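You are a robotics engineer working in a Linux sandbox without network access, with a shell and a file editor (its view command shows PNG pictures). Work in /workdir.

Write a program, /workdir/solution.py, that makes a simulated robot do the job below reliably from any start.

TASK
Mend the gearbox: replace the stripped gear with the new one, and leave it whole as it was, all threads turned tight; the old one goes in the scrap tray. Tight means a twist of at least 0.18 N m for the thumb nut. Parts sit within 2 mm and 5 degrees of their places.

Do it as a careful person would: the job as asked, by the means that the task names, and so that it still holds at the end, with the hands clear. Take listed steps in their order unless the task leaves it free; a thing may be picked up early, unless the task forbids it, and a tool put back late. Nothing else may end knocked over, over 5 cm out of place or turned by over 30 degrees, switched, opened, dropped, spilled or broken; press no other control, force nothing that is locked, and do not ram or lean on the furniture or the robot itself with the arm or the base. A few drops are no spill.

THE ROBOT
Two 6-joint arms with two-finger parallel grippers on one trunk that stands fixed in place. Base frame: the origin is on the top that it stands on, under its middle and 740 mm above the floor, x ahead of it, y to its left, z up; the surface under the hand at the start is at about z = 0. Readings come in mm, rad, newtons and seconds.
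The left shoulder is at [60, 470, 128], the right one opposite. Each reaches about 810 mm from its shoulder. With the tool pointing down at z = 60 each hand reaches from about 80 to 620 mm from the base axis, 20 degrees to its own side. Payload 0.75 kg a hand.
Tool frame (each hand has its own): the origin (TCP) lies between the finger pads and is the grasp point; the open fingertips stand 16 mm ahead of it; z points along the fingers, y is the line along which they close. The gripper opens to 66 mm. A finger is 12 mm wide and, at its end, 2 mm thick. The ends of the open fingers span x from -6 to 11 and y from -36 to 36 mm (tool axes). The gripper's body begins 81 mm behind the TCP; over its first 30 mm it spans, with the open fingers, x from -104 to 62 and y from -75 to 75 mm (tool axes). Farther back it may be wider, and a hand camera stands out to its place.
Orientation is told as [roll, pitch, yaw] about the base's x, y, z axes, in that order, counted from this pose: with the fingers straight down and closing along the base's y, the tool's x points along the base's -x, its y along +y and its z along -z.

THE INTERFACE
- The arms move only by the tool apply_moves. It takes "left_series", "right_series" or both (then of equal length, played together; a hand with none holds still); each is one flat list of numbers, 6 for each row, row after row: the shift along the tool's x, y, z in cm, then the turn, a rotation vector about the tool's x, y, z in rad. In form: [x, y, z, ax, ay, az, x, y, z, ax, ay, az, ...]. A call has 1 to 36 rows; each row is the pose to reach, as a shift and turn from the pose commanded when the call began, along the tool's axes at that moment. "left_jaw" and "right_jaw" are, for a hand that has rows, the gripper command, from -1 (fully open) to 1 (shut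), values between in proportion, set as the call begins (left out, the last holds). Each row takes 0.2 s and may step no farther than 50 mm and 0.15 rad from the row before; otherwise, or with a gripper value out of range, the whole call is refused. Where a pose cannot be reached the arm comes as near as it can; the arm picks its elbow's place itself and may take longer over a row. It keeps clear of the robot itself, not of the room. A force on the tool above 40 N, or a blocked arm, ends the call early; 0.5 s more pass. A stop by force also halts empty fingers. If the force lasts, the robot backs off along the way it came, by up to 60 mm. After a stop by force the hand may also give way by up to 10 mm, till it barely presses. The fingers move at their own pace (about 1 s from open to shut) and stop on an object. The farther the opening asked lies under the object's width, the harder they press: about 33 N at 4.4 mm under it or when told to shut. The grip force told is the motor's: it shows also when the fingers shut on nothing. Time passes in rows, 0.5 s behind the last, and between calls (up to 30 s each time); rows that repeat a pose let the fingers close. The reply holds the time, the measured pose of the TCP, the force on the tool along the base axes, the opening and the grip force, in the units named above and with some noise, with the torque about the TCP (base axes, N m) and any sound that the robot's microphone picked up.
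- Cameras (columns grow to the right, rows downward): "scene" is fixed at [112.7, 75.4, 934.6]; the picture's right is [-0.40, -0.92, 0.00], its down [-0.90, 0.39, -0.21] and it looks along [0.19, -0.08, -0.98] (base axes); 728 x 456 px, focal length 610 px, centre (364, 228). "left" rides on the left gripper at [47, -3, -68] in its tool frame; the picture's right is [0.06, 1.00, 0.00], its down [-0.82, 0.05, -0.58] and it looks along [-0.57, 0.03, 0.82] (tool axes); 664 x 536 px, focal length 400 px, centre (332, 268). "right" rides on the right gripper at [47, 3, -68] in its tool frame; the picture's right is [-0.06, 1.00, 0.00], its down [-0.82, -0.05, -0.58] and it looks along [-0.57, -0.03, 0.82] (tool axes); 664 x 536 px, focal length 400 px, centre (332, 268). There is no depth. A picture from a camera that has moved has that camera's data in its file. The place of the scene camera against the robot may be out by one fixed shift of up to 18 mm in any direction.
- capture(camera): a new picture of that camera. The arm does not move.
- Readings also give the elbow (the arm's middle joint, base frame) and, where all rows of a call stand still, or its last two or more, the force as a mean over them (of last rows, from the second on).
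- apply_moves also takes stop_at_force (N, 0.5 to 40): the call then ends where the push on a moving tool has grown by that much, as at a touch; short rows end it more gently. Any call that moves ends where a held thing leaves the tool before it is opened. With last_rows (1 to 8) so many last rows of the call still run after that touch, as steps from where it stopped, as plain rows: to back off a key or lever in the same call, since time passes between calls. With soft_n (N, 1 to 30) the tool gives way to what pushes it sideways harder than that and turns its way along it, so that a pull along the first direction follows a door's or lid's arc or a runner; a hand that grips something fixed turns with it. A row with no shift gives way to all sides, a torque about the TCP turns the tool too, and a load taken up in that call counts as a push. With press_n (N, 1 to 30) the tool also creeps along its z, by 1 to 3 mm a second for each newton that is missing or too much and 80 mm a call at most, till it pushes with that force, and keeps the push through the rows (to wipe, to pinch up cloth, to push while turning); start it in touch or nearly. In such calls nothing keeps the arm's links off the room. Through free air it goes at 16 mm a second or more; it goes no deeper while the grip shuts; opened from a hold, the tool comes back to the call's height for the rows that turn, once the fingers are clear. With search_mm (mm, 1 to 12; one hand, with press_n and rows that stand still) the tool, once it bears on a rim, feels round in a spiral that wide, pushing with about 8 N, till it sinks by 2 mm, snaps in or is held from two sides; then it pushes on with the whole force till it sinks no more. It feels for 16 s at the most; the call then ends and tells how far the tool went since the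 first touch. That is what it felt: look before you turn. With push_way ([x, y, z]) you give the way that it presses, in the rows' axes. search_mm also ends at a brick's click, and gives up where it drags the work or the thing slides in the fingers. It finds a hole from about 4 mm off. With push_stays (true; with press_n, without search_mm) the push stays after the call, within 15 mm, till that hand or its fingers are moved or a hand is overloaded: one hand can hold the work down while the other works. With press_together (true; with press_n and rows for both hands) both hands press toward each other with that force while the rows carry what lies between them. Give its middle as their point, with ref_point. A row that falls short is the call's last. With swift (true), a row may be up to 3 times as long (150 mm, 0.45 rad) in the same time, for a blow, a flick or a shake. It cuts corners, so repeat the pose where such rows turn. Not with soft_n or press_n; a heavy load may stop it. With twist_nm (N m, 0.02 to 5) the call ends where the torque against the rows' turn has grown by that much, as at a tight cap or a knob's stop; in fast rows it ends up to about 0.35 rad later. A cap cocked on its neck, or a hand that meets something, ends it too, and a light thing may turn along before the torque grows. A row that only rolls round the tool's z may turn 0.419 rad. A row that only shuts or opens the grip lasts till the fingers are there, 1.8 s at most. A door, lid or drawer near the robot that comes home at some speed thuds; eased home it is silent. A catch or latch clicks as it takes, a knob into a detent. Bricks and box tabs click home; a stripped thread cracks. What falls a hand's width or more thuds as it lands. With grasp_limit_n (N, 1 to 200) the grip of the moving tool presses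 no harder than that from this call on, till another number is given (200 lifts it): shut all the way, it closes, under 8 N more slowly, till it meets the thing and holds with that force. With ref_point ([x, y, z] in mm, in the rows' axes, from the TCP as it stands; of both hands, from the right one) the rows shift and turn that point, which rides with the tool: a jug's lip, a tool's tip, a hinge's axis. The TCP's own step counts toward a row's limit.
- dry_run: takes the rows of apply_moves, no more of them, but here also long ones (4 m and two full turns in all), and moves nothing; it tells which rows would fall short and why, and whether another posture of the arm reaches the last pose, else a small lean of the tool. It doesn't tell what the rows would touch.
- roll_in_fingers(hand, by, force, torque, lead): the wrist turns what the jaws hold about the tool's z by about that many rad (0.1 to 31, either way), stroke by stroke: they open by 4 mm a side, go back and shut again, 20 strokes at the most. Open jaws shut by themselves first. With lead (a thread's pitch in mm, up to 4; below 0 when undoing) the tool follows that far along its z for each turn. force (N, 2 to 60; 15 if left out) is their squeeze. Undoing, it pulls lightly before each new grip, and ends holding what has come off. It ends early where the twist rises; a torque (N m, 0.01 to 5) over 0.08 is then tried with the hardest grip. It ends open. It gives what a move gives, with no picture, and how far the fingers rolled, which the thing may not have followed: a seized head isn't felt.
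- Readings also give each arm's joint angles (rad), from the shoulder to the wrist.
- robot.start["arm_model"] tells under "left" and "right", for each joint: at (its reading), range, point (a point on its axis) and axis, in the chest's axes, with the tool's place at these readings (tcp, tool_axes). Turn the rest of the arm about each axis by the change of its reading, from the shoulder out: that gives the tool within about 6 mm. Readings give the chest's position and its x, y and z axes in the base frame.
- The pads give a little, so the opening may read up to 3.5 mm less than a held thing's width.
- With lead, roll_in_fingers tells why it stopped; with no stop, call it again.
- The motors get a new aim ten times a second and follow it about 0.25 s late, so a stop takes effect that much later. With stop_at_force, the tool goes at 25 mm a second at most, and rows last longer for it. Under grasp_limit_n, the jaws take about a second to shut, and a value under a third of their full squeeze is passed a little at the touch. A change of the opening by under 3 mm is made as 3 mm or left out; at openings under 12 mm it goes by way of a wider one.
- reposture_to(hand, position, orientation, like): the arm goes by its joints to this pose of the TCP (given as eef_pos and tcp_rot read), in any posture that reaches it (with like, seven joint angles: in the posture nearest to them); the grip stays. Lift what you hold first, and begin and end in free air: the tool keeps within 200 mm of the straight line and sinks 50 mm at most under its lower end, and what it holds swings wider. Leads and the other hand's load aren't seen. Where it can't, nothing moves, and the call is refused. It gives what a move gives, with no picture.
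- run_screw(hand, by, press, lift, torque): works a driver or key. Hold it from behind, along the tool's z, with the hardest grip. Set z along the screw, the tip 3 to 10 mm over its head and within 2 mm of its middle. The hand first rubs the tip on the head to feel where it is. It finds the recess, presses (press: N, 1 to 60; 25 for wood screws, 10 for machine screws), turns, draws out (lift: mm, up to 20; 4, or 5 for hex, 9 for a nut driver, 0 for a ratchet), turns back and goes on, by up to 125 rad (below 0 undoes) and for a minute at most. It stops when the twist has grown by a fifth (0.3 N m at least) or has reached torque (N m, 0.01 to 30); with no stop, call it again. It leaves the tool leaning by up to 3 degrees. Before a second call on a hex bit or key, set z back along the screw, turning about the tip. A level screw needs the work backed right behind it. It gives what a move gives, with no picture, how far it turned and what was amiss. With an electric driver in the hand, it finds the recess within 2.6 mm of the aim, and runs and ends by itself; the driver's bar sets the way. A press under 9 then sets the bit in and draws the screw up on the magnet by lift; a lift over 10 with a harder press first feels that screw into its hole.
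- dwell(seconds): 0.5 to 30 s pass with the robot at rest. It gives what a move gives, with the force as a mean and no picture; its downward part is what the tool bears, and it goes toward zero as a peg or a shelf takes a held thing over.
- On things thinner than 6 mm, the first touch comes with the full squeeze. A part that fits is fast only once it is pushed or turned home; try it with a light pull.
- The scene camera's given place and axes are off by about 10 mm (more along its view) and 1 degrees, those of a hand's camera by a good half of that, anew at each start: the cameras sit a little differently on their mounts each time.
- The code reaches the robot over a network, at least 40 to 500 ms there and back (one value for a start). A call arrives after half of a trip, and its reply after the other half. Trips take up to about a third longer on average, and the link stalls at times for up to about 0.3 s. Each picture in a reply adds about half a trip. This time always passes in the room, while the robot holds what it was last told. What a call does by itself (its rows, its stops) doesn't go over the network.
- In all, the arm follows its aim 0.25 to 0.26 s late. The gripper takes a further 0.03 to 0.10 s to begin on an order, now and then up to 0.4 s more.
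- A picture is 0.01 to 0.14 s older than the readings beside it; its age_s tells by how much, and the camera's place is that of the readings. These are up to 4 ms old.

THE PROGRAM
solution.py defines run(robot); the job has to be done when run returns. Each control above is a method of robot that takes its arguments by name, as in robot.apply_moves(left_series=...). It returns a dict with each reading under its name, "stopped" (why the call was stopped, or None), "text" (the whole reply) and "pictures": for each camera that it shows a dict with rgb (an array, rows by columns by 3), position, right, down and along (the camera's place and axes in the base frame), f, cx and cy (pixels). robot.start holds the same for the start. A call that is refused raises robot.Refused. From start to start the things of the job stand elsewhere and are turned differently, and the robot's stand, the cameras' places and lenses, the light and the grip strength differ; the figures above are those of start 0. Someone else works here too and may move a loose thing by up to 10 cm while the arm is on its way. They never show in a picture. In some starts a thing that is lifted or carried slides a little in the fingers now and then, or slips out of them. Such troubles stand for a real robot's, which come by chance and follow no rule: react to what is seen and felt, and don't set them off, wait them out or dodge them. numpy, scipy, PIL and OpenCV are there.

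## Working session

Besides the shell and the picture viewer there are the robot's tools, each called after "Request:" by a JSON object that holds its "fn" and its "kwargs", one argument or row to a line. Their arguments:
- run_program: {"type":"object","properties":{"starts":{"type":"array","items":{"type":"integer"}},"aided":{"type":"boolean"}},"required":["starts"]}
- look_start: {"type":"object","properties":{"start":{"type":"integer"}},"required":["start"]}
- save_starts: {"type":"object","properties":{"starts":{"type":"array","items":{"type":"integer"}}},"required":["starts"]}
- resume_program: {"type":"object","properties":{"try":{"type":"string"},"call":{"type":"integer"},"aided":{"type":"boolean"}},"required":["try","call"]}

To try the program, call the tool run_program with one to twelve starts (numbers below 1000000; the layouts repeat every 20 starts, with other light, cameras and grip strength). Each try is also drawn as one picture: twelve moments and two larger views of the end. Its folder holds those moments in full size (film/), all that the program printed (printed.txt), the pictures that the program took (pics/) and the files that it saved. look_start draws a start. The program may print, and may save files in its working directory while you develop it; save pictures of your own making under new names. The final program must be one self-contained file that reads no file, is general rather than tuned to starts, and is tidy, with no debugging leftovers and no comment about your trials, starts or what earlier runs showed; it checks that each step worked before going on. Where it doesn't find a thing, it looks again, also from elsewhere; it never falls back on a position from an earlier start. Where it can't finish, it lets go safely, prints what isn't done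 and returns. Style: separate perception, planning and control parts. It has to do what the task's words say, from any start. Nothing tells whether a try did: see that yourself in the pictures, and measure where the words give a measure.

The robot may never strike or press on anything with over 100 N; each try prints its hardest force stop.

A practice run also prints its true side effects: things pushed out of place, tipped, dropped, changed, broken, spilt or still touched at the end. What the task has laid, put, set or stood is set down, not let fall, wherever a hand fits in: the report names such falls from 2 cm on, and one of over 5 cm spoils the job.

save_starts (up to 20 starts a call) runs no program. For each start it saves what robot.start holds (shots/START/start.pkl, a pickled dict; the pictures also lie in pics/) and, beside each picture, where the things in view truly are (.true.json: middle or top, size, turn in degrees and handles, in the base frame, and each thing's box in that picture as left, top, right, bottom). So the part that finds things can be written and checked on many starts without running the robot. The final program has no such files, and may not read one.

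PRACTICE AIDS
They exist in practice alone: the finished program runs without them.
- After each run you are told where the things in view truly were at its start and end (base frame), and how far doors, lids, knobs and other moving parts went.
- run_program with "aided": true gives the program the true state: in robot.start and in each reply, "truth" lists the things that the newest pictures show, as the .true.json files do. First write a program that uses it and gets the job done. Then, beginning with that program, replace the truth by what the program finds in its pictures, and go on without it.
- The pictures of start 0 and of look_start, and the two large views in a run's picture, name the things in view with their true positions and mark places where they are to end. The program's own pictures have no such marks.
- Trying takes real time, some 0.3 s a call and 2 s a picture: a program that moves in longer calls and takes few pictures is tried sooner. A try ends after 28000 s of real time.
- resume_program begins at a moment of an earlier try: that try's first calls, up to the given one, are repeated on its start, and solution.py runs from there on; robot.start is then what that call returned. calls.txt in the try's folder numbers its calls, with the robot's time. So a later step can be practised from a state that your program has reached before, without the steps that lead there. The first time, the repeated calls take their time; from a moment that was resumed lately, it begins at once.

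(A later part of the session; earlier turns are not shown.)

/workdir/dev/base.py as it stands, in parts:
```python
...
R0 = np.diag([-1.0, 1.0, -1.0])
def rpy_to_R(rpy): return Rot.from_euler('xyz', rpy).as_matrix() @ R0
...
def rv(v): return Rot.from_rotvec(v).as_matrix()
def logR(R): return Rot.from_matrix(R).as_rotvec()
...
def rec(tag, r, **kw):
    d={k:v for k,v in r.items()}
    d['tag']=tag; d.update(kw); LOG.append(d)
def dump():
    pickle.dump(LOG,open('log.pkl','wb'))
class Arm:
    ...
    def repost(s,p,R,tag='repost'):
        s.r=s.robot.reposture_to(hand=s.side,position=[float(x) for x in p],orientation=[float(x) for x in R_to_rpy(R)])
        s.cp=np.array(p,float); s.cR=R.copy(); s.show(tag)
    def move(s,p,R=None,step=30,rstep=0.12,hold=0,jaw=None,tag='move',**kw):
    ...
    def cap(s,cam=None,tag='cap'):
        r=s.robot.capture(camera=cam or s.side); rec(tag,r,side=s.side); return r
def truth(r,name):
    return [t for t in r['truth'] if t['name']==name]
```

View /workdir/pics/m.png

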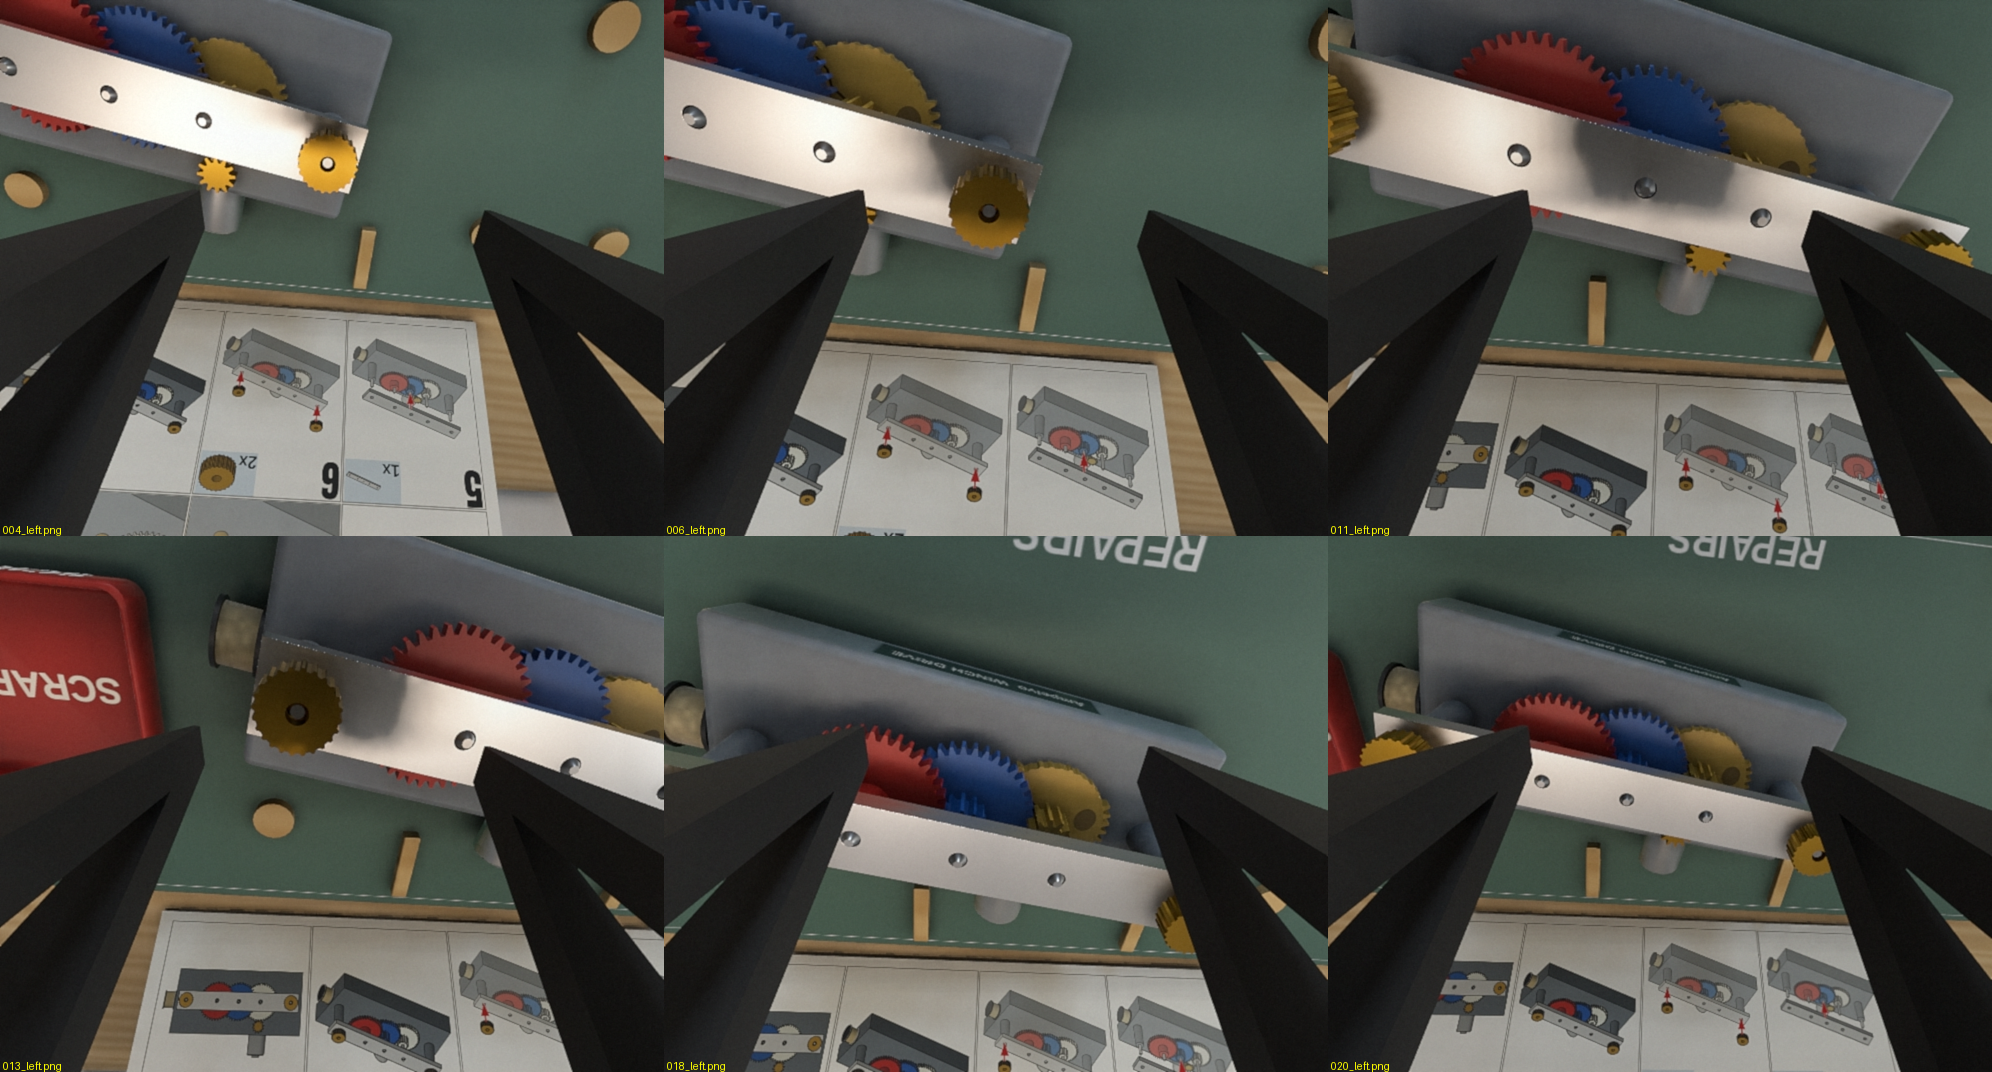

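```bash
cd /workdir; cat > dev/e2.py <<'EOF'
def run(robot):
    L=Arm(robot,'left'); Rr=Arm(robot,'right')
    Rr.repost([300,-330,240],R0)
    P=np.array([320,80,180.])
    L.repost(P,R0)
    L.move(P,hold=10,tag='hold')
    for k in range(2):
        for d in ([0,0,50],[0,0,-30],[50,0,0],[-50,0,0],[0,50,0],[0,-50,0]):
            L.move(P+d,tag='out'); L.move(P,tag='back'+str(d))
    L.repost(P,R0)
    for ax in range(3):
        e=np.eye(3)[ax]
        for s in [2,4,6,8,10,12,10,8,6,4,2,0,-2,-4,-6,-8,-10,-8,-6,-4,-2,0]:
            L.move(P+e*s,tag='step%d'%ax)
    L.repost(P,R0)
    dump()
EOF
cat dev/base.py dev/e2.py > solution.py
```

```text
(no output)
```

Request:
{"fn": "run_program", "kwargs": {
  "starts": [0]
}}

```text
start 0: the program ran to its end; ended at 79 s after 95 calls; force stops 0; side effects: none; picture: runs/003_start0/film.png
truly, at the start (base frame, mm): gearbox housing middle [326.0, 35.0, 58.0], turned -100.0 degrees; new gear middle [167.0, 261.0, 16.0], turned -119.0 degrees; blue gear middle [312.0, 48.0, 65.0], turned -100.0 degrees; red gear middle [305.0, 10.0, 73.0], turned -100.0 degrees; bridge bar middle [312.0, 48.0, 89.0], turned -100.0 degrees; thumb nut middle [328.0, 141.0, 100.0], turned -100.0 degrees; thumb nut middle [296.0, -45.0, 100.0], turned -100.0 degrees; stripped gear middle [318.0, 86.0, 57.0], turned -100.0 degrees; scrap top [324.0, -168.0, 14.0], turned -90.0 degrees; scrap tray middle [324.0, -168.0, 23.0], turned -90.0 degrees; repair board middle [325.0, 100.0, 9.0], turned -90.0 degrees; gearbox leaflet middle [581.0, 70.0, 133.0], turned -89.0 degrees; duster middle [374.0, -421.0, 16.0], its own corners [[296.0, -471.0, 1.0], [269.0, -395.0, 10.0], [463.0, -411.0, 1.0], [377.0, -510.0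, 4.0]], 30% lying open
truly, at the end (base frame, mm): gearbox housing middle [326.0, 35.0, 58.0], turned -100.0 degrees; new gear middle [167.0, 261.0, 16.0], turned -119.0 degrees; blue gear middle [312.0, 48.0, 65.0], turned -100.0 degrees; red gear middle [305.0, 10.0, 73.0], turned -100.0 degrees; bridge bar middle [312.0, 48.0, 89.0], turned -100.0 degrees; thumb nut middle [328.0, 141.0, 100.0], turned -100.0 degrees; thumb nut middle [296.0, -45.0, 100.0], turned -100.0 degrees; stripped gear middle [318.0, 86.0, 57.0], turned -100.0 degrees; scrap top [324.0, -168.0, 14.0], turned -90.0 degrees; repair board middle [325.0, 100.0, 9.0], turned -90.0 degrees; duster middle [374.0, -421.0, 16.0], its own corners [[296.0, -471.0, 1.0], [269.0, -395.0, 10.0], [463.0, -411.0, 1.0], [377.0, -510.0, 4.0]], 30% lying open; gearbox leaflet middle [581.0, 70.0, 133.0], turned -89.0 degrees; scrap tray middle [324.0, -168.0, 23.0], turned -90.0 degrees
cmd [320.  80. 184.] [0. 0. 0.] meas [318.4  78.9 168.9] [0.028, 0.019, -0.002] err [ -1.6  -1.1 -15.1] F [3.3, -5.5, 1.4] T [0.09, 0.0, 0.05] w 65.9 0.1 stop None []
step2 t 69.5 cmd [320.  80. 182.] [0. 0. 0.] meas [318.4  79.4 167. ] [0.028, 0.019, -0.002] err [ -1.6  -0.6 -15. ] F [3.7, -5.7, 1.3] T [0.07, 0.05, 0.03] w 65.9 0.0 stop None []
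step2 t 70.2 cmd [320.  80. 180.] [0. 0. 0.] meas [318.6  79.2 166.7] [0.026, 0.019, -0.001] err [ -1.4  -0.8 -13.3] F [4.0, -6.5, 1.5] T [0.09, 0.0, 0.02] w 65.9 0.0 stop None []
step2 t 71.0 cmd [320.  80. 178.] [0. 0. 0.] meas [318.7  78.9 165. ] [0.024, 0.017, 0.0] err [ -1.3  -1.1 -13. ] F [2.4, -5.3, 0.8] T [0.03, 0.02, 0.05] w 65.9 0.1 stop None []
step2 t 71.7 cmd [320.  80. 176.] [0. 0. 0.] meas [318.6  79.3 161.9] [0.026, 0.017, 0.0] err [ -1.4  -0.7 -14.1] F [3.7, -5.6, 1.0] T [-0.01, 0.04, 0.0] w 65.9 0.0 stop None []
step2 t 72.5 cmd [320.  80. 174.] [0. 0. 0.] meas [318.6  79.3 160. ] [0.026, 0.017, 0.0] err [ -1.4  -0.7 -14. ] F [2.4, -4.8, 1.2] T [0.08, 0.02, 0.07] w 65.9 0.1 stop None []
step2 t 73.2 cmd [320.  80. 172.] [0. 0. 0.] meas [318.7  79.6 158.1] [0.026, 0.017, 0.0] err [ -1.3  -0.4 -13.9] F [3.5, -5.3, 0.5] T [0.06, 0.03, 0.06] w 65.9 0.1 stop None []
step2 t 74.0 cmd [320.  80. 170.] [0. 0. 0.] meas [318.9  79.3 157.7] [0.024, 0.018, 0.0] err [ -1.1  -0.7 -12.3] F [1.9, -2.1, 0.2] T [0.03, 0.04, 0.03] w 65.9 0.0 stop None []
step2 t 74.7 cmd [320.  80. 172.] [0. 0. 0.] meas [318.9  79.4 157.7] [0.024, 0.018, 0.0] err [ -1.1  -0.6 -14.3] F [1.0, -3.0, 0.3] T [-0.04, -0.03, 0.01] w 65.9 0.0 stop None []
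step2 t 75.5 cmd [320.  80. 174.] [0. 0. 0.] meas [318.   80.5 157.9] [0.03, 0.019, 0.0] err [ -2.    0.5 -16.1] F [1.2, -1.1, -1.0] T [-0.04, -0.05, 0.03] w 65.9 0.0 stop None []
step2 t 76.2 cmd [320.  80. 176.] [0. 0. 0.] meas [317.5  81.2 157.9] [0.031, 0.023, 0.0] err [ -2.5   1.2 -18.1] F [-0.1, 0.3, -2.6] T [-0.08, -0.01, 0.02] w 65.9 0.2 stop None []
step2 t 77.0 cmd [320.  80. 178.] [0. 0. 0.] meas [317.6  81.  160.3] [0.031, 0.023, 0.0] err [ -2.4   1.  -17.7] F [-0.4, 2.0, -2.4] T [-0.08, -0.03, 0.05] w 65.9 0.1 stop None []
step2 t 77.8 cmd [320.  80. 180.] [0. 0. 0.] meas [317.9  80.6 163.3] [0.031, 0.021, 0.0] err [ -2.1   0.6 -16.7] F [-0.3, 1.2, -2.1] T [-0.07, -0.05, 0.02] w 65.9 0.0 stop None []
repost t 78.5 cmd [320.  80. 180.] [0. 0. 0.] meas [317.9  80.6 163.5] [0.031, 0.021, 0.0] err [ -2.1   0.6 -16.5] F [0.0, 0.2, -1.5] T [0.0, -0.02, 0.02] w 65.9 0.0 stop None []
```

```bash
cd /workdir; cat > dev/kin.py <<'EOF'
import numpy as np, pickle
from scipy.spatial.transform import Rotation as Rot
from base import *
def fk(model,q,chest=np.array([0,0,128.])):
    at=np.array(model['at']); R=np.array(model['tool_axes']).T; p=np.array(model['tcp'],float)
    for j in range(6,-1,-1):
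        a=np.array(model['axis'][j]); 
        if not a.any(): continue
        a=a/np.linalg.norm(a); c=np.array(model['point'][j]); M=rv(a*(q[j]-at[j]))
        p=c+M@(p-c); R=M@R
    return p+chest,R
def ik(model,p,R,q0):
    from scipy.optimize import least_squares
    idx=[0,1,3,4,5,6]
    def f(x):
        q=np.zeros(7); q[idx]=x; a,b=fk(model,q); return np.r_[a-p,200*logR(b@R.T)]
    s=least_squares(f,np.array(q0)[idx]); q=np.zeros(7); q[idx]=s.x; return q,s.cost
EOF
cat > dev/an2.py <<'EOF'
import sys; sys.path.insert(0,'/workdir/dev')
from kin import *
np.set_printoptions(suppress=True,linewidth=200)
m=pickle.load(open('/workdir/shots/0/start.pkl','rb'))['arm_model']
for d in pickle.load(open(sys.argv[1],'rb')):
    if 'cp' not in d: continue
    s=d['side']; q=np.array(d[s+'_joint angles'])
    qc,c=ik(m[s],d['cp'],d['cR'],q)
    p,R=fk(m[s],q)
    print(d['tag'][:16].ljust(16),d['cp'].round(0),'e',(d[s+'_eef_pos']-d['cp']).round(1),'dq',((q-qc)*1000).round(0)[[0,1,3,4,5,6]],'F',d[s+'_wrist_force'])
EOF
python3 dev/an2.py runs/003_start0/log.pkl | head -80
```

```text
repost           [ 300. -330.  240.] e [ 0.6  2.  -5. ] dq [ 4. 18. -2.  2.  1.  2.] F [3.2, 1.9, 2.4]
repost           [320.  80. 180.] e [-1.3  4.4 -8.8] dq [ -4.   6.  20.  -1.   4. -13.] F [-3.6, 4.9, -1.7]
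hold             [320.  80. 180.] e [-0.4  3.  -8.3] dq [-4.  8. 17. -1. -0. -6.] F [-2.1, 3.3, -0.8]
out              [320.  80. 230.] e [-0.3  2.3 -9. ] dq [-2.  4. 24. -1. -7. -8.] F [-4.1, 6.1, -3.1]
back[0, 0, 50]   [320.  80. 180.] e [ 1.9 -0.5 -7.5] dq [-4. 20. -8. -1.  7. -6.] F [1.0, -2.3, 0.9]
out              [320.  80. 150.] e [ 2.2 -0.6 -4.2] dq [ -4.  17. -11.  -1.   7.  -6.] F [-0.4, 0.0, 1.8]
back[0, 0, -30]  [320.  80. 180.] e [  0.1   1.8 -15.9] dq [-4. 24. 18. -1. -5. -6.] F [-0.8, 2.3, -2.2]
out              [370.  80. 180.] e [-3.5  1.  -9.1] dq [ 3.  6. 21.  1. -4.  6.] F [-5.0, 5.8, -3.1]
back[50, 0, 0]   [320.  80. 180.] e [  0.5  -0.9 -16.2] dq [ 0. 34.  3.  1. -0. -6.] F [4.4, -5.9, 1.6]
out              [270.  80. 180.] e [  2.6  -0.8 -14.3] dq [ -5.  34.  -4.   1.   3. -10.] F [4.5, -6.3, 1.5]
back[-50, 0, 0]  [320.  80. 180.] e [-3.7  2.3 -9.2] dq [ 3.  3. 29.  1. -8.  6.] F [-3.8, 4.9, -1.8]
out              [320. 130. 180.] e [ -1.5  -1.4 -13.3] dq [ 4. 27.  6.  1. -2.  5.] F [1.7, -5.1, -0.4]
back[0, 50, 0]   [320.  80. 180.] e [-0.9  4.3 -7.8] dq [-4.  3. 23.  1. -3. -8.] F [-2.6, 5.1, -2.0]
out              [320.  30. 180.] e [ 0.6  5.4 -9.4] dq [ -6.  -2.  37.   1.  -9. -10.] F [-3.7, 6.4, -2.0]
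back[0, -50, 0]  [320.  80. 180.] e [ -1.6  -1.8 -16.4] dq [ 5. 33.  6.  1. -1.  4.] F [3.7, -6.7, 1.6]
out              [320.  80. 230.] e [ -2.3  -0.9 -15.3] dq [  5.  17.  27.   1. -11.   2.] F [-2.5, 2.7, -2.4]
back[0, 0, 50]   [320.  80. 180.] e [ -1.2  -1.2 -15.7] dq [ 3. 33.  4.  1.  2.  2.] F [3.7, -6.5, 1.0]
out              [320.  80. 150.] e [ -1.4  -0.7 -10.7] dq [ 3. 24. -2.  1.  6.  2.] F [1.7, -3.7, 1.8]
back[0, 0, -30]  [320.  80. 180.] e [ -2.2   0.2 -20. ] dq [ 3. 31. 20.  1. -8.  2.] F [0.5, 0.4, -2.0]
out              [370.  80. 180.] e [-3.1  0.4 -9.7] dq [ 5.  8. 17.  1. -4.  8.] F [-3.9, 4.4, -2.1]
back[50, 0, 0]   [320.  80. 180.] e [  0.9  -0.8 -15.2] dq [ 0. 34. -1.  1.  4. -6.] F [4.1, -4.6, 1.0]
out              [270.  80. 180.] e [  1.7  -0.8 -15.3] dq [-4. 34.  1.  1. -0. -8.] F [2.9, -5.5, 0.8]
back[-50, 0, 0]  [320.  80. 180.] e [-3.1  2.1 -9.4] dq [ 1.  5. 25.  1. -8.  4.] F [-3.1, 4.6, -1.6]
out              [320. 130. 180.] e [ -0.3  -1.2 -14.3] dq [ 2. 31.  5.  1. -2.  5.] F [4.2, -6.1, 0.8]
back[0, 50, 0]   [320.  80. 180.] e [-0.7  4.2 -8.6] dq [-4.  5. 25.  1. -5. -8.] F [-2.2, 5.5, -1.2]
out              [320.  30. 180.] e [-0.2  3.1 -9.8] dq [-4.  5. 25.  1. -6. -8.] F [-3.9, 6.4, -2.1]
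back[0, -50, 0]  [320.  80. 180.] e [ -1.3  -2.3 -16.4] dq [ 5. 34.  3.  1. -1.  6.] F [3.4, -5.7, 1.0]
repost           [320.  80. 180.] e [ -1.7  -1.9 -16.9] dq [ 5. 33.  8.  1. -3.  4.] F [3.2, -4.7, -0.9]
step0            [322.  80. 180.] e [ -2.6  -0.7 -16.7] dq [ 5. 28. 14.  1. -4.  5.] F [0.6, -1.4, -2.2]
step0            [324.  80. 180.] e [ -3.4   0.2 -15.1] dq [ 5. 22. 16.  1. -1.  4.] F [-0.7, 1.3, -1.9]
step0            [326.  80. 180.] e [ -3.1   0.6 -13.4] dq [ 4. 17. 17.  1. -4.  3.] F [-2.0, 3.1, -2.9]
step0            [328.  80. 180.] e [ -4.3   0.4 -11.9] dq [ 7. 13. 19.  1. -3.  2.] F [-2.4, 2.0, -1.4]
step0            [330.  80. 180.] e [-3.7  1.  -9.7] dq [ 5.  8. 19.  1. -2.  3.] F [-2.5, 4.6, -1.9]
step0            [332.  80. 180.] e [-3.9  0.3 -8.8] dq [ 7.  7. 18.  1. -3.  4.] F [-4.1, 5.5, -2.0]
step0            [330.  80. 180.] e [-1.8  0.4 -8.7] dq [ 4. 13. 10.  1.  0.  1.] F [0.6, -0.5, 0.6]
step0            [328.  80. 180.] e [ 0.2  0.3 -8.8] dq [ 0. 18.  3.  1.  3. -3.] F [1.7, -2.4, 1.4]
step0            [326.  80. 180.] e [  1.5   0.6 -10.5] dq [-3. 22.  2.  1.  1. -6.] F [2.8, -3.1, 1.3]
step0            [324.  80. 180.] e [  3.    1.4 -12.7] dq [ -7.  27.   2.   1.   1. -10.] F [2.8, -4.2, 1.5]
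step0            [322.  80. 180.] e [  2.9   1.1 -14.7] dq [-7. 29.  2.  1. -1. -8.] F [2.8, -3.6, 0.4]
step0            [320.  80. 180.] e [  3.3   1.  -15.7] dq [-7. 34. -1.  1.  2. -8.] F [4.6, -6.4, 1.3]
step0            [318.  80. 180.] e [  3.2   1.2 -15.7] dq [-7. 33.  3.  1.  1. -8.] F [4.9, -4.5, 1.4]
step0            [316.  80. 180.] e [  3.5   1.5 -16.1] dq [-9. 32.  3.  1. -0. -8.] F [3.7, -5.9, 1.6]
step0            [314.  80. 180.] e [  3.5   0.9 -16.6] dq [-7. 34.  2.  1. -1. -9.] F [4.7, -5.4, 1.5]
step0            [312.  80. 180.] e [  3.2   1.5 -16. ] dq [-7. 30.  7.  1. -3. -8.] F [3.8, -6.4, 0.8]
step0            [310.  80. 180.] e [  3.4   0.6 -15.6] dq [-8. 34.  1.  1. -1. -9.] F [5.0, -5.8, 0.5]
step0            [312.  80. 180.] e [  1.3   0.6 -15.5] dq [-4. 30.  7.  1. -3. -5.] F [1.3, -2.7, -0.7]
step0            [314.  80. 180.] e [ -1.    1.1 -15.1] dq [-0. 24. 12.  1. -1. -2.] F [-0.5, 1.2, -1.6]
step0            [316.  80. 180.] e [ -2.7   0.7 -14.8] dq [ 3. 20. 18.  1. -3.  2.] F [-2.5, 1.1, -2.0]
step0            [318.  80. 180.] e [ -3.8   0.3 -12.9] dq [ 7. 16. 18.  1. -5.  5.] F [-2.7, 2.3, -2.5]
step0            [320.  80. 180.] e [ -3.8   1.  -11.8] dq [ 5. 12. 22.  1. -5.  4.] F [-2.8, 3.8, -2.7]
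step1            [320.  82. 180.] e [ -3.2  -1.3 -10.3] dq [ 6. 18.  6.  1.  0.  5.] F [-0.3, -1.2, -0.1]
step1            [320.  84. 180.] e [ -2.9  -1.8 -13.7] dq [ 6. 24.  9.  1. -1.  6.] F [3.5, -4.7, 1.0]
step1            [320.  86. 180.] e [ -2.7  -2.3 -15.2] dq [ 7. 31.  4.  1.  0.  6.] F [3.9, -6.4, 1.3]
step1            [320.  88. 180.] e [ -1.9  -2.7 -15.2] dq [ 6. 33. -1.  1.  2.  5.] F [3.8, -6.5, 1.5]
step1            [320.  90. 180.] e [ -2.3  -2.4 -15.6] dq [ 6. 32.  3.  1.  0.  4.] F [2.6, -6.9, 1.1]
step1            [320.  92. 180.] e [ -2.   -2.4 -15.9] dq [ 6. 34.  1.  1.  2.  3.] F [3.1, -5.7, 1.1]
step1            [320.  90. 180.] e [ -2.1  -0.2 -15.5] dq [ 3. 25. 12.  1. -2.  0.] F [1.9, -2.8, -1.0]
step1            [320.  88. 180.] e [ -1.9   1.8 -14.5] dq [ 1. 19. 18.  1. -1. -2.] F [-1.8, 1.9, -2.7]
step1            [320.  86. 180.] e [ -1.    2.3 -10.7] dq [-2. 13. 14.  1. -2. -5.] F [-2.2, 4.2, -1.4]
step1            [320.  84. 180.] e [-0.4  3.4 -8.9] dq [-4.  6. 19.  1. -3. -7.] F [-3.5, 5.3, -2.3]
step1            [320.  82. 180.] e [ 0.7  3.9 -8.4] dq [-6.  7. 18.  1. -4. -9.] F [-3.4, 3.8, -2.7]
step1            [320.  80. 180.] e [-0.2  4.1 -8.2] dq [-6.  5. 22.  1. -3. -6.] F [-3.6, 5.6, -1.6]
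step1            [320.  78. 180.] e [ 0.1  4.  -8.2] dq [-6.  5. 21.  1. -5. -7.] F [-3.5, 5.1, -1.9]
step1            [320.  76. 180.] e [ 0.4  4.  -8.9] dq [-6.  6. 21.  1. -6. -8.] F [-2.9, 4.3, -1.9]
step1            [320.  74. 180.] e [ 1.   4.6 -8.7] dq [-7.  6. 20.  1. -2. -8.] F [-2.6, 5.8, -3.0]
step1            [320.  72. 180.] e [ 1.   4.3 -8.4] dq [-8.  6. 19.  1. -2. -8.] F [-3.0, 5.5, -2.2]
step1            [320.  70. 180.] e [ 1.   4.6 -8.7] dq [-6.  5. 23.  1. -5. -7.] F [-3.7, 5.7, -2.3]
step1            [320.  72. 180.] e [ 0.8  1.9 -8.3] dq [-4. 13.  9.  1. -1. -5.] F [0.9, 0.2, 0.7]
step1            [320.  74. 180.] e [ 0.6  0.5 -9.5] dq [-2. 18.  1.  1.  3. -3.] F [2.2, -1.9, 2.2]
step1            [320.  76. 180.] e [ -0.4  -0.3 -12.7] dq [ 1. 25.  3.  1.  1. -1.] F [3.9, -5.3, 0.8]
step1            [320.  78. 180.] e [ -0.9  -1.4 -15.1] dq [ 3. 31.  2.  1.  2.  2.] F [2.7, -6.4, 1.6]
step1            [320.  80. 180.] e [ -1.8  -1.5 -15.5] dq [ 5. 31.  4.  1. -0.  2.] F [3.3, -6.8, 1.6]
step2            [320.  80. 182.] e [ -1.8  -1.3 -17.4] dq [ 5. 31. 12.  1. -7.  2.] F [2.7, -4.9, 0.8]
step2            [320.  80. 184.] e [ -2.8   0.  -19.2] dq [ 5. 29. 19.  1. -4.  2.] F [0.9, -0.3, -0.9]
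step2            [320.  80. 186.] e [ -2.6   0.2 -18.7] dq [ 5. 29. 18.  1. -4.  2.] F [-0.5, 0.4, -2.6]
step2            [320.  80. 188.] e [ -3.1   0.3 -19.1] dq [ 5. 29. 20.  1. -4.  2.] F [-0.5, 0.2, -2.2]
step2            [320.  80. 190.] e [ -2.8   0.3 -18.9] dq [ 3. 28. 20.  1. -4.  2.] F [-0.9, -0.9, -3.0]
step2            [320.  80. 192.] e [ -2.5   0.2 -18.4] dq [ 3. 28. 18.  1. -3.  2.] F [-1.1, -0.6, -2.1]
step2            [320.  80. 190.] e [ -2.   -0.6 -16.1] dq [ 3. 28. 11.  1. -1.  2.] F [2.4, -3.7, 0.1]
step2            [320.  80. 188.] e [ -1.4  -1.4 -14.9] dq [ 3. 29.  6.  1. -2.  2.] F [3.7, -6.4, 0.7]
```

```bash
cd /workdir; cat > dev/an3.py <<'EOF'
import sys; sys.path.insert(0,'/workdir/dev')
from kin import *
np.set_printoptions(suppress=True,linewidth=200)
m=pickle.load(open('/workdir/shots/0/start.pkl','rb'))['arm_model']
E=[]
for f in ['runs/002_start0/log.pkl','runs/003_start0/log.pkl']:
  for d in pickle.load(open(f,'rb')):
    if 'cp' not in d: continue
    s=d['side']; q=np.array(d[s+'_joint angles'])
    p,R=fk(m[s],q)
    E.append(np.r_[p-d[s+'_eef_pos'],1000*logR(R@rpy_to_R(d[s+'_tcp_rot']).T)])
E=np.array(E); print(E.mean(0).round(2),E.std(0).round(2),abs(E).max(0).round(2))
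for s in ('left','right'):
    mm=m[s]; P=np.array(mm['point']); 
    print(s,[np.linalg.norm(P[i]-P[j]).round(2) for i,j in ((1,3),(3,4),(3,5),(5,6))],np.linalg.norm(P[5]-mm['tcp']))
    for q in ([0]*7,[0,0,0,np.pi/2,0,0,0],[0,0,0,np.pi/2,0,np.pi/2,0]):
        p,R=fk(mm,q); print(p.round(1),R.round(3).tolist())
# reach
import json
for s in range(20):
    t=json.load(open(f'shots/{s}/pics/000_scene.true.json'))['things']
    o=[]
    for n in ['new gear','thumb nut','stripped gear','blue gear','red gear','scrap tray']:
        for x in sorted([x for x in t if x['name']==n],key=lambda x:-x['centre'][1]):
            c=x['centre']; o.append('%s %3d/%3d'%(n[:4],np.hypot(c[0]-60,c[1]-470),np.hypot(c[0]-60,c[1]+470)))
    print(s,' | '.join(o))
for d in pickle.load(open('runs/002_start0/log.pkl','rb')):
    if d['tag']=='cap': print(d['truth']); print({k:v for k,v in d['pictures']['left'].items() if k!='rgb'}); break
EOF
python3 dev/an3.py
```

```text
[-0.06 -0.05 -0.11 -0.16  0.54  0.05] [0.3  0.25 0.36 1.15 0.99 1.06] [0.75 0.59 0.85 3.18 2.53 2.85]
left [np.float64(305.93), np.float64(199.97), np.float64(299.97), np.float64(104.72)] 199.7423089883563
[119.5 469.9 927.8] [[1.0, 0.001, -0.001], [-0.001, 1.0, -0.0], [0.001, 0.0, 1.0]]
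[619.3 470.  428.1] [[0.001, 0.0, 1.0], [-0.001, 1.0, 0.0], [-1.0, -0.001, 0.001]]
[419.7 470.  228.2] [[-1.0, -0.001, 0.001], [-0.001, 1.0, 0.0], [-0.001, -0.0, -1.0]]
right [np.float64(305.9), np.float64(199.91), np.float64(299.93), np.float64(104.72)] 199.74388601406554
[ 119.5 -470.   927.7] [[1.0, -0.001, -0.001], [0.001, 1.0, 0.0], [0.001, -0.0, 1.0]]
[ 619.3 -470.   428.2] [[0.001, 0.0, 1.0], [0.001, 1.0, 0.0], [-1.0, 0.001, 0.001]]
[ 419.7 -470.   228.3] [[-1.0, 0.001, 0.001], [0.001, 1.0, 0.0], [-0.001, 0.0, -1.0]]
0 new  234/738 | thum 424/667 | thum 566/486 | stri 462/612 | blue 491/576 | red  521/538 | scra 690/401
1 new  347/784 | thum 387/664 | thum 561/509 | stri 436/617 | blue 473/584 | red  509/552 | scra 737/409
2 new  282/843 | thum 383/706 | thum 527/527 | stri 422/653 | blue 450/616 | red  481/579 | scra 690/401
3 new  293/708 | thum 418/681 | thum 565/507 | stri 458/630 | blue 487/593 | red  519/557 | scra 756/403
4 new  406/720 | thum 502/646 | thum 635/472 | stri 537/594 | blue 564/558 | red  592/522 | scra 796/388
5 new  252/845 | thum 374/679 | thum 514/491 | stri 411/624 | blue 439/586 | red  469/547 | scra 713/363
6 new  257/845 | thum 388/708 | thum 546/544 | stri 431/659 | blue 464/624 | red  497/592 | scra 703/378
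7 new  274/817 | thum 390/683 | thum 555/518 | stri 436/633 | blue 470/599 | red  505/564 | scra 731/353
8 new  332/787 | thum 462/678 | thum 623/534 | stri 507/634 | blue 540/603 | red  575/573 | scra 758/400
9 new  381/672 | thum 566/540 | thum 690/355 | stri 598/486 | blue 623/448 | red  650/409 | scra 857/297
10 new  303/836 | thum 448/703 | thum 574/525 | stri 481/650 | blue 506/613 | red  533/576 | scra 735/428
11 new  282/688 | thum 441/573 | thum 615/398 | stri 491/521 | blue 527/484 | red  563/448 | scra 742/349
12 new  272/875 | thum 399/662 | thum 569/502 | stri 447/614 | blue 482/580 | red  518/546 | scra 717/441
13 new  249/860 | thum 409/640 | thum 574/468 | stri 456/589 | blue 490/553 | red  525/517 | scra 698/401
14 new  352/790 | thum 440/614 | thum 621/473 | stri 492/570 | blue 529/540 | red  567/511 | scra 770/392
15 new  346/781 | thum 526/671 | thum 614/484 | stri 547/615 | blue 564/578 | red  584/538 | scra 758/395
16 new  337/800 | thum 448/659 | thum 619/518 | stri 497/615 | blue 532/584 | red  568/556 | scra 751/416
17 new  298/710 | thum 455/677 | thum 571/493 | stri 484/623 | blue 507/585 | red  533/547 | scra 736/419
18 new  328/703 | thum 524/550 | thum 681/377 | stri 568/498 | blue 600/462 | red  633/426 | scra 808/325
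19 new  321/769 | thum 422/717 | thum 565/550 | stri 460/667 | blue 489/632 | red  520/597 | scra 739/422
[{'name': 'gearbox housing', 'centre': [326.0, 35.0, 58.0], 'size': [246.0, 137.0, 95.0], 'yaw': -100.0, 'tilt': 0, 'foot_top_z': [10.0, 105.0]}, {'name': 'new gear', 'centre': [167.0, 261.0, 16.0], 'size': [60.0, 60.0, 20.0], 'yaw': -119.0, 'tilt': 13, 'foot_top_z': [-2.0, 35.0]}, {'name': 'blue gear', 'centre': [312.0, 48.0, 65.0], 'size': [60.0, 60.0, 20.0], 'yaw': -100.0, 'tilt': 0, 'foot_top_z': [55.0, 75.0]}, {'name': 'red gear', 'centre': [305.0, 10.0, 73.0], 'size': [60.0, 60.0, 20.0], 'yaw': -100.0, 'tilt': 0, 'foot_top_z': [63.0, 83.0]}, {'name': 'bridge bar', 'centre': [312.0, 48.0, 89.0], 'size': [216.0, 30.0, 8.0], 'yaw': -100.0, 'tilt': 0, 'foot_top_z': [85.0, 93.0]}, {'name': 'thumb nut', 'centre': [328.0, 141.0, 100.0], 'size': [25.0, 25.0, 14.0], 'yaw': -100.0, 'tilt': 0, 'foot_top_z': [93.0, 107.0]}, {'name': 'thumb nut', 'centre': [296.0, -45.0, 100.0], 'size': [25.0, 25.0, 14.0], 'yaw': -100.0, 'tilt': 0, 'foot_top_z': [93.0, 107.0]}, {'name': 'stripped gear', 'centre': [318.0, 86.0, 57.0], 'size': [60.0, 60.0, 20.0], 'yaw': -100.0, 'tilt': 0, 'foot_top_z': [47.0, 67.0]}, {'name': 'scrap', 'top': [324.0, -168.0, 14.0], 'size': [94.0, 94.0], 'yaw': -90.0}, {'name': 'repair board', 'centre': [325.0, 100.0, 9.0], 'size': [660.0, 280.0, 18.0], 'yaw': -90.0, 'tilt': 0, 'foot_top_z': [0.0, 18.0]}, {'name': 'duster', 'centre': [374.0, -421.0, 16.0], 'corners': [[269.0, -395.0, 10.0], [305.0, -499.0, 29.0], [492.0, -418.0, 7.0], [487.0, -362.0, 14.0]], 'top_z': 49.0, 'own_corners': [[296.0, -471.0, 1.0], [269.0, -395.0, 10.0], [463.0, -411.0, 1.0], [377.0, -510.0, 4.0]], 'lies_open': 0.3}, {'name': 'scrap tray', 'centre': [324.0, -168.0, 23.0], 'size': [100.0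, 100.0, 26.0], 'yaw': -90.0, 'tilt': 0, 'foot_top_z': [10.0, 36.0]}, {'name': 'gearbox leaflet', 'centre': [581.0, 70.0, 133.0], 'size': [420.0, 193.0, 265.0], 'yaw': -89.0, 'tilt': 0, 'foot_top_z': [0.0, 265.0]}]
{'position': array([275.4, 137.5, 265.6]), 'right': array([-0.0563,  0.9983,  0.01  ]), 'down': array([0.8202, 0.0406, 0.5706]), 'along': array([ 0.5692,  0.0403, -0.8212]), 'f': 399.9, 'cx': 332.0, 'cy': 268.0, 'age_s': 0.078}
```

```bash
cd /workdir; cat >> dev/kin.py <<'EOF'
def jac(model,q):
    J=[]; p,R=fk(model,q)
    for j in (0,1,3,4,5,6):
        d=np.array(q,float); d[j]+=1e-5; a,b=fk(model,d); J.append(np.r_[(a-p)/1e-5/1000,logR(b@R.T)/1e-5])
    return np.array(J).T
EOF
cat > dev/an4.py <<'EOF'
import sys; sys.path.insert(0,'/workdir/dev')
from kin import *
np.set_printoptions(suppress=True,linewidth=200,precision=3)
m=pickle.load(open('/workdir/shots/0/start.pkl','rb'))['arm_model']
D=[];T=[]
for d in pickle.load(open('runs/003_start0/log.pkl','rb')):
    if d['side']!='left': continue
    s=d['side']; q=np.array(d[s+'_joint angles'])
    qc,c=ik(m[s],d['cp'],d['cR'],q); qm,c=ik(m[s],np.array(d[s+'_eef_pos']),rpy_to_R(d[s+'_tcp_rot']),q)
    J=jac(m[s],q); T.append(J.T@np.r_[d[s+'_wrist_force'],d[s+'_ft_torque']]); D.append((qm-qc)[[0,1,3,4,5,6]])
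D=np.array(D);T=np.array(T)
for j in range(6):
    A=np.c_[D[:,j],np.ones(len(D))]; c,*_=np.linalg.lstsq(A,T[:,j],rcond=None)
    print(j,c,'res',(A@c-T[:,j]).std().round(3),'tau range',T[:,j].min().round(2),T[:,j].max().round(2),'dq',D[:,j].min().round(4),D[:,j].max().round(4))
EOF
python3 dev/an4.py
```

```text
0 [21.445  0.008] res 0.253 tau range -0.67 0.68 dq -0.0084 0.0075
1 [-23.842   0.758] res 0.489 tau range -0.85 1.37 dq -0.0035 0.0349
2 [136.144  -1.689] res 0.744 tau range -2.13 2.33 dq -0.0118 0.0376
3 [-12.291   0.017] res 0.127 tau range -0.32 0.35 dq -0.0007 0.002
4 [-147.067   -0.504] res 0.837 tau range -1.54 1.48 dq -0.0118 0.0068
5 [9.138 0.02 ] res 0.022 tau range -0.1 0.1 dq -0.0117 0.0071
```

```bash
cd /workdir; cat >> dev/an4.py <<'EOF'
F=[]
for d in pickle.load(open('runs/003_start0/log.pkl','rb')):
    if d['side']!='left': continue
    F.append(np.r_[d[s+'_wrist_force'],d[s+'_ft_torque']])
F=np.array(F)
A=np.c_[D,np.ones(len(D))]
c,*_=np.linalg.lstsq(A,F,rcond=None); print(c.T); print((A@c-F).std(0))
print(J)
print((J.T@c.T))
print(J[:3].T@c.T[:3])
EOF
python3 dev/an4.py
```

```text
0 [21.445  0.008] res 0.253 tau range -0.67 0.68 dq -0.0084 0.0075
1 [-23.842   0.758] res 0.489 tau range -0.85 1.37 dq -0.0035 0.0349
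2 [136.144  -1.689] res 0.744 tau range -2.13 2.33 dq -0.0118 0.0376
3 [-12.291   0.017] res 0.127 tau range -0.32 0.35 dq -0.0007 0.002
4 [-147.067   -0.504] res 0.837 tau range -1.54 1.48 dq -0.0118 0.0068
5 [9.138 0.02 ] res 0.022 tau range -0.1 0.1 dq -0.0117 0.0071
[[ -81.288  150.968 -199.764    4.976 -197.751   34.094   -0.61 ]
 [  -8.962 -209.673  334.618  156.453  330.862  -53.993    0.066]
 [  14.431  -18.255 -211.028   -6.648 -134.473  -12.441    2.052]
 [   2.633   -0.822   -4.286  -11.436    0.54    -2.552    0.07 ]
 [  -0.746   -0.169   -3.29    -5.78    -2.138    0.129    0.035]
 [   4.195    0.533    0.957    6.201    1.413    5.524   -0.01 ]]
[1.068 1.458 0.77  0.04  0.029 0.02 ]
[[-0.389  0.019 -0.119 -0.166 -0.111  0.   ]
 [-0.258 -0.029  0.18  -0.111  0.166  0.   ]
 [ 0.    -0.467 -0.292  0.     0.008  0.   ]
 [ 0.     0.833  0.833 -0.553  0.833  0.023]
 [ 0.     0.554  0.554  0.832  0.554 -0.032]
 [-1.     0.    -0.     0.053 -0.002  0.999]]
[[ 29.746  -5.103  -9.68  -48.553  -9.948  -4.841   0.23 ]
 [ -6.278  16.815  79.492 -14.097  48.545   5.999  -0.894]
 [  5.667 -51.13  140.121  16.716 121.526 -12.19   -0.436]
 [ 12.661  -1.577  -4.186 -16.288  -5.763   2.11    0.085]
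 [  9.379 -52.453  70.658  12.665  75.061 -14.902   0.172]
 [  4.276   0.492   1.003   6.131   1.534   5.449  -0.009]]
[[ 33.941  -4.57   -8.723 -42.352  -8.535   0.684   0.22 ]
 [ -8.058  17.592  84.883  -1.374  49.28    8.052  -0.972]
 [  3.887 -50.352 145.512  29.439 122.261 -10.137  -0.514]
 [ 14.514  -1.919  -3.871 -18.136  -3.762   0.298   0.095]
 [  7.607 -51.674  76.051  25.4    75.799 -12.838   0.094]
 [ -0.001  -0.027   0.043   0.02    0.042  -0.007   0.   ]]
```

```bash
cd /workdir; df -h . | tail -1; cat > dev/e3.py <<'EOF'
def run(robot):
    L=Arm(robot,'left'); Rr=Arm(robot,'right')
    rng=np.random.default_rng(1)
    bar=truth(robot.start,'bridge bar')[0]; c=np.array(bar['centre']); a=np.radians(bar['yaw']); u=np.array([np.cos(a),np.sin(a),0])
    rec('start',robot.start)
    for A,B,sg in ((L,Rr,1),(Rr,L,-1)):
        B.repost([260,-sg*380,280],R0)
        A.repost([c[0],c[1]+sg*100,260],R0)
        for k in range(26):
            for tr in range(100):
                yaw=rng.uniform(-1.6,1.6) if k%2 else rng.uniform(-.4,.4)
                tilt=rng.uniform(-0.1,0.5) if k%3==0 else 0
                roll=rng.uniform(-0.25,0.25) if k%3==0 else 0
                R=rv([0,0,yaw])@rv([roll,tilt,0])@R0
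                p=c+u*rng.uniform(-110,110)+np.r_[rng.uniform(-25,25,2),0]; p[2]=rng.choice([150,160,180,220,260])
                w=p-200*R[:,2]
                if np.linalg.norm(w-[60,sg*470,128])<590: break
            A.move(p,R); A.cap()
        A.move([c[0],c[1]+sg*100,260],R0)
    dump()
EOF
cat dev/base.py dev/e3.py > solution.py
```

```text
/dev/vda        252G  1.5G   80G   2% /
```

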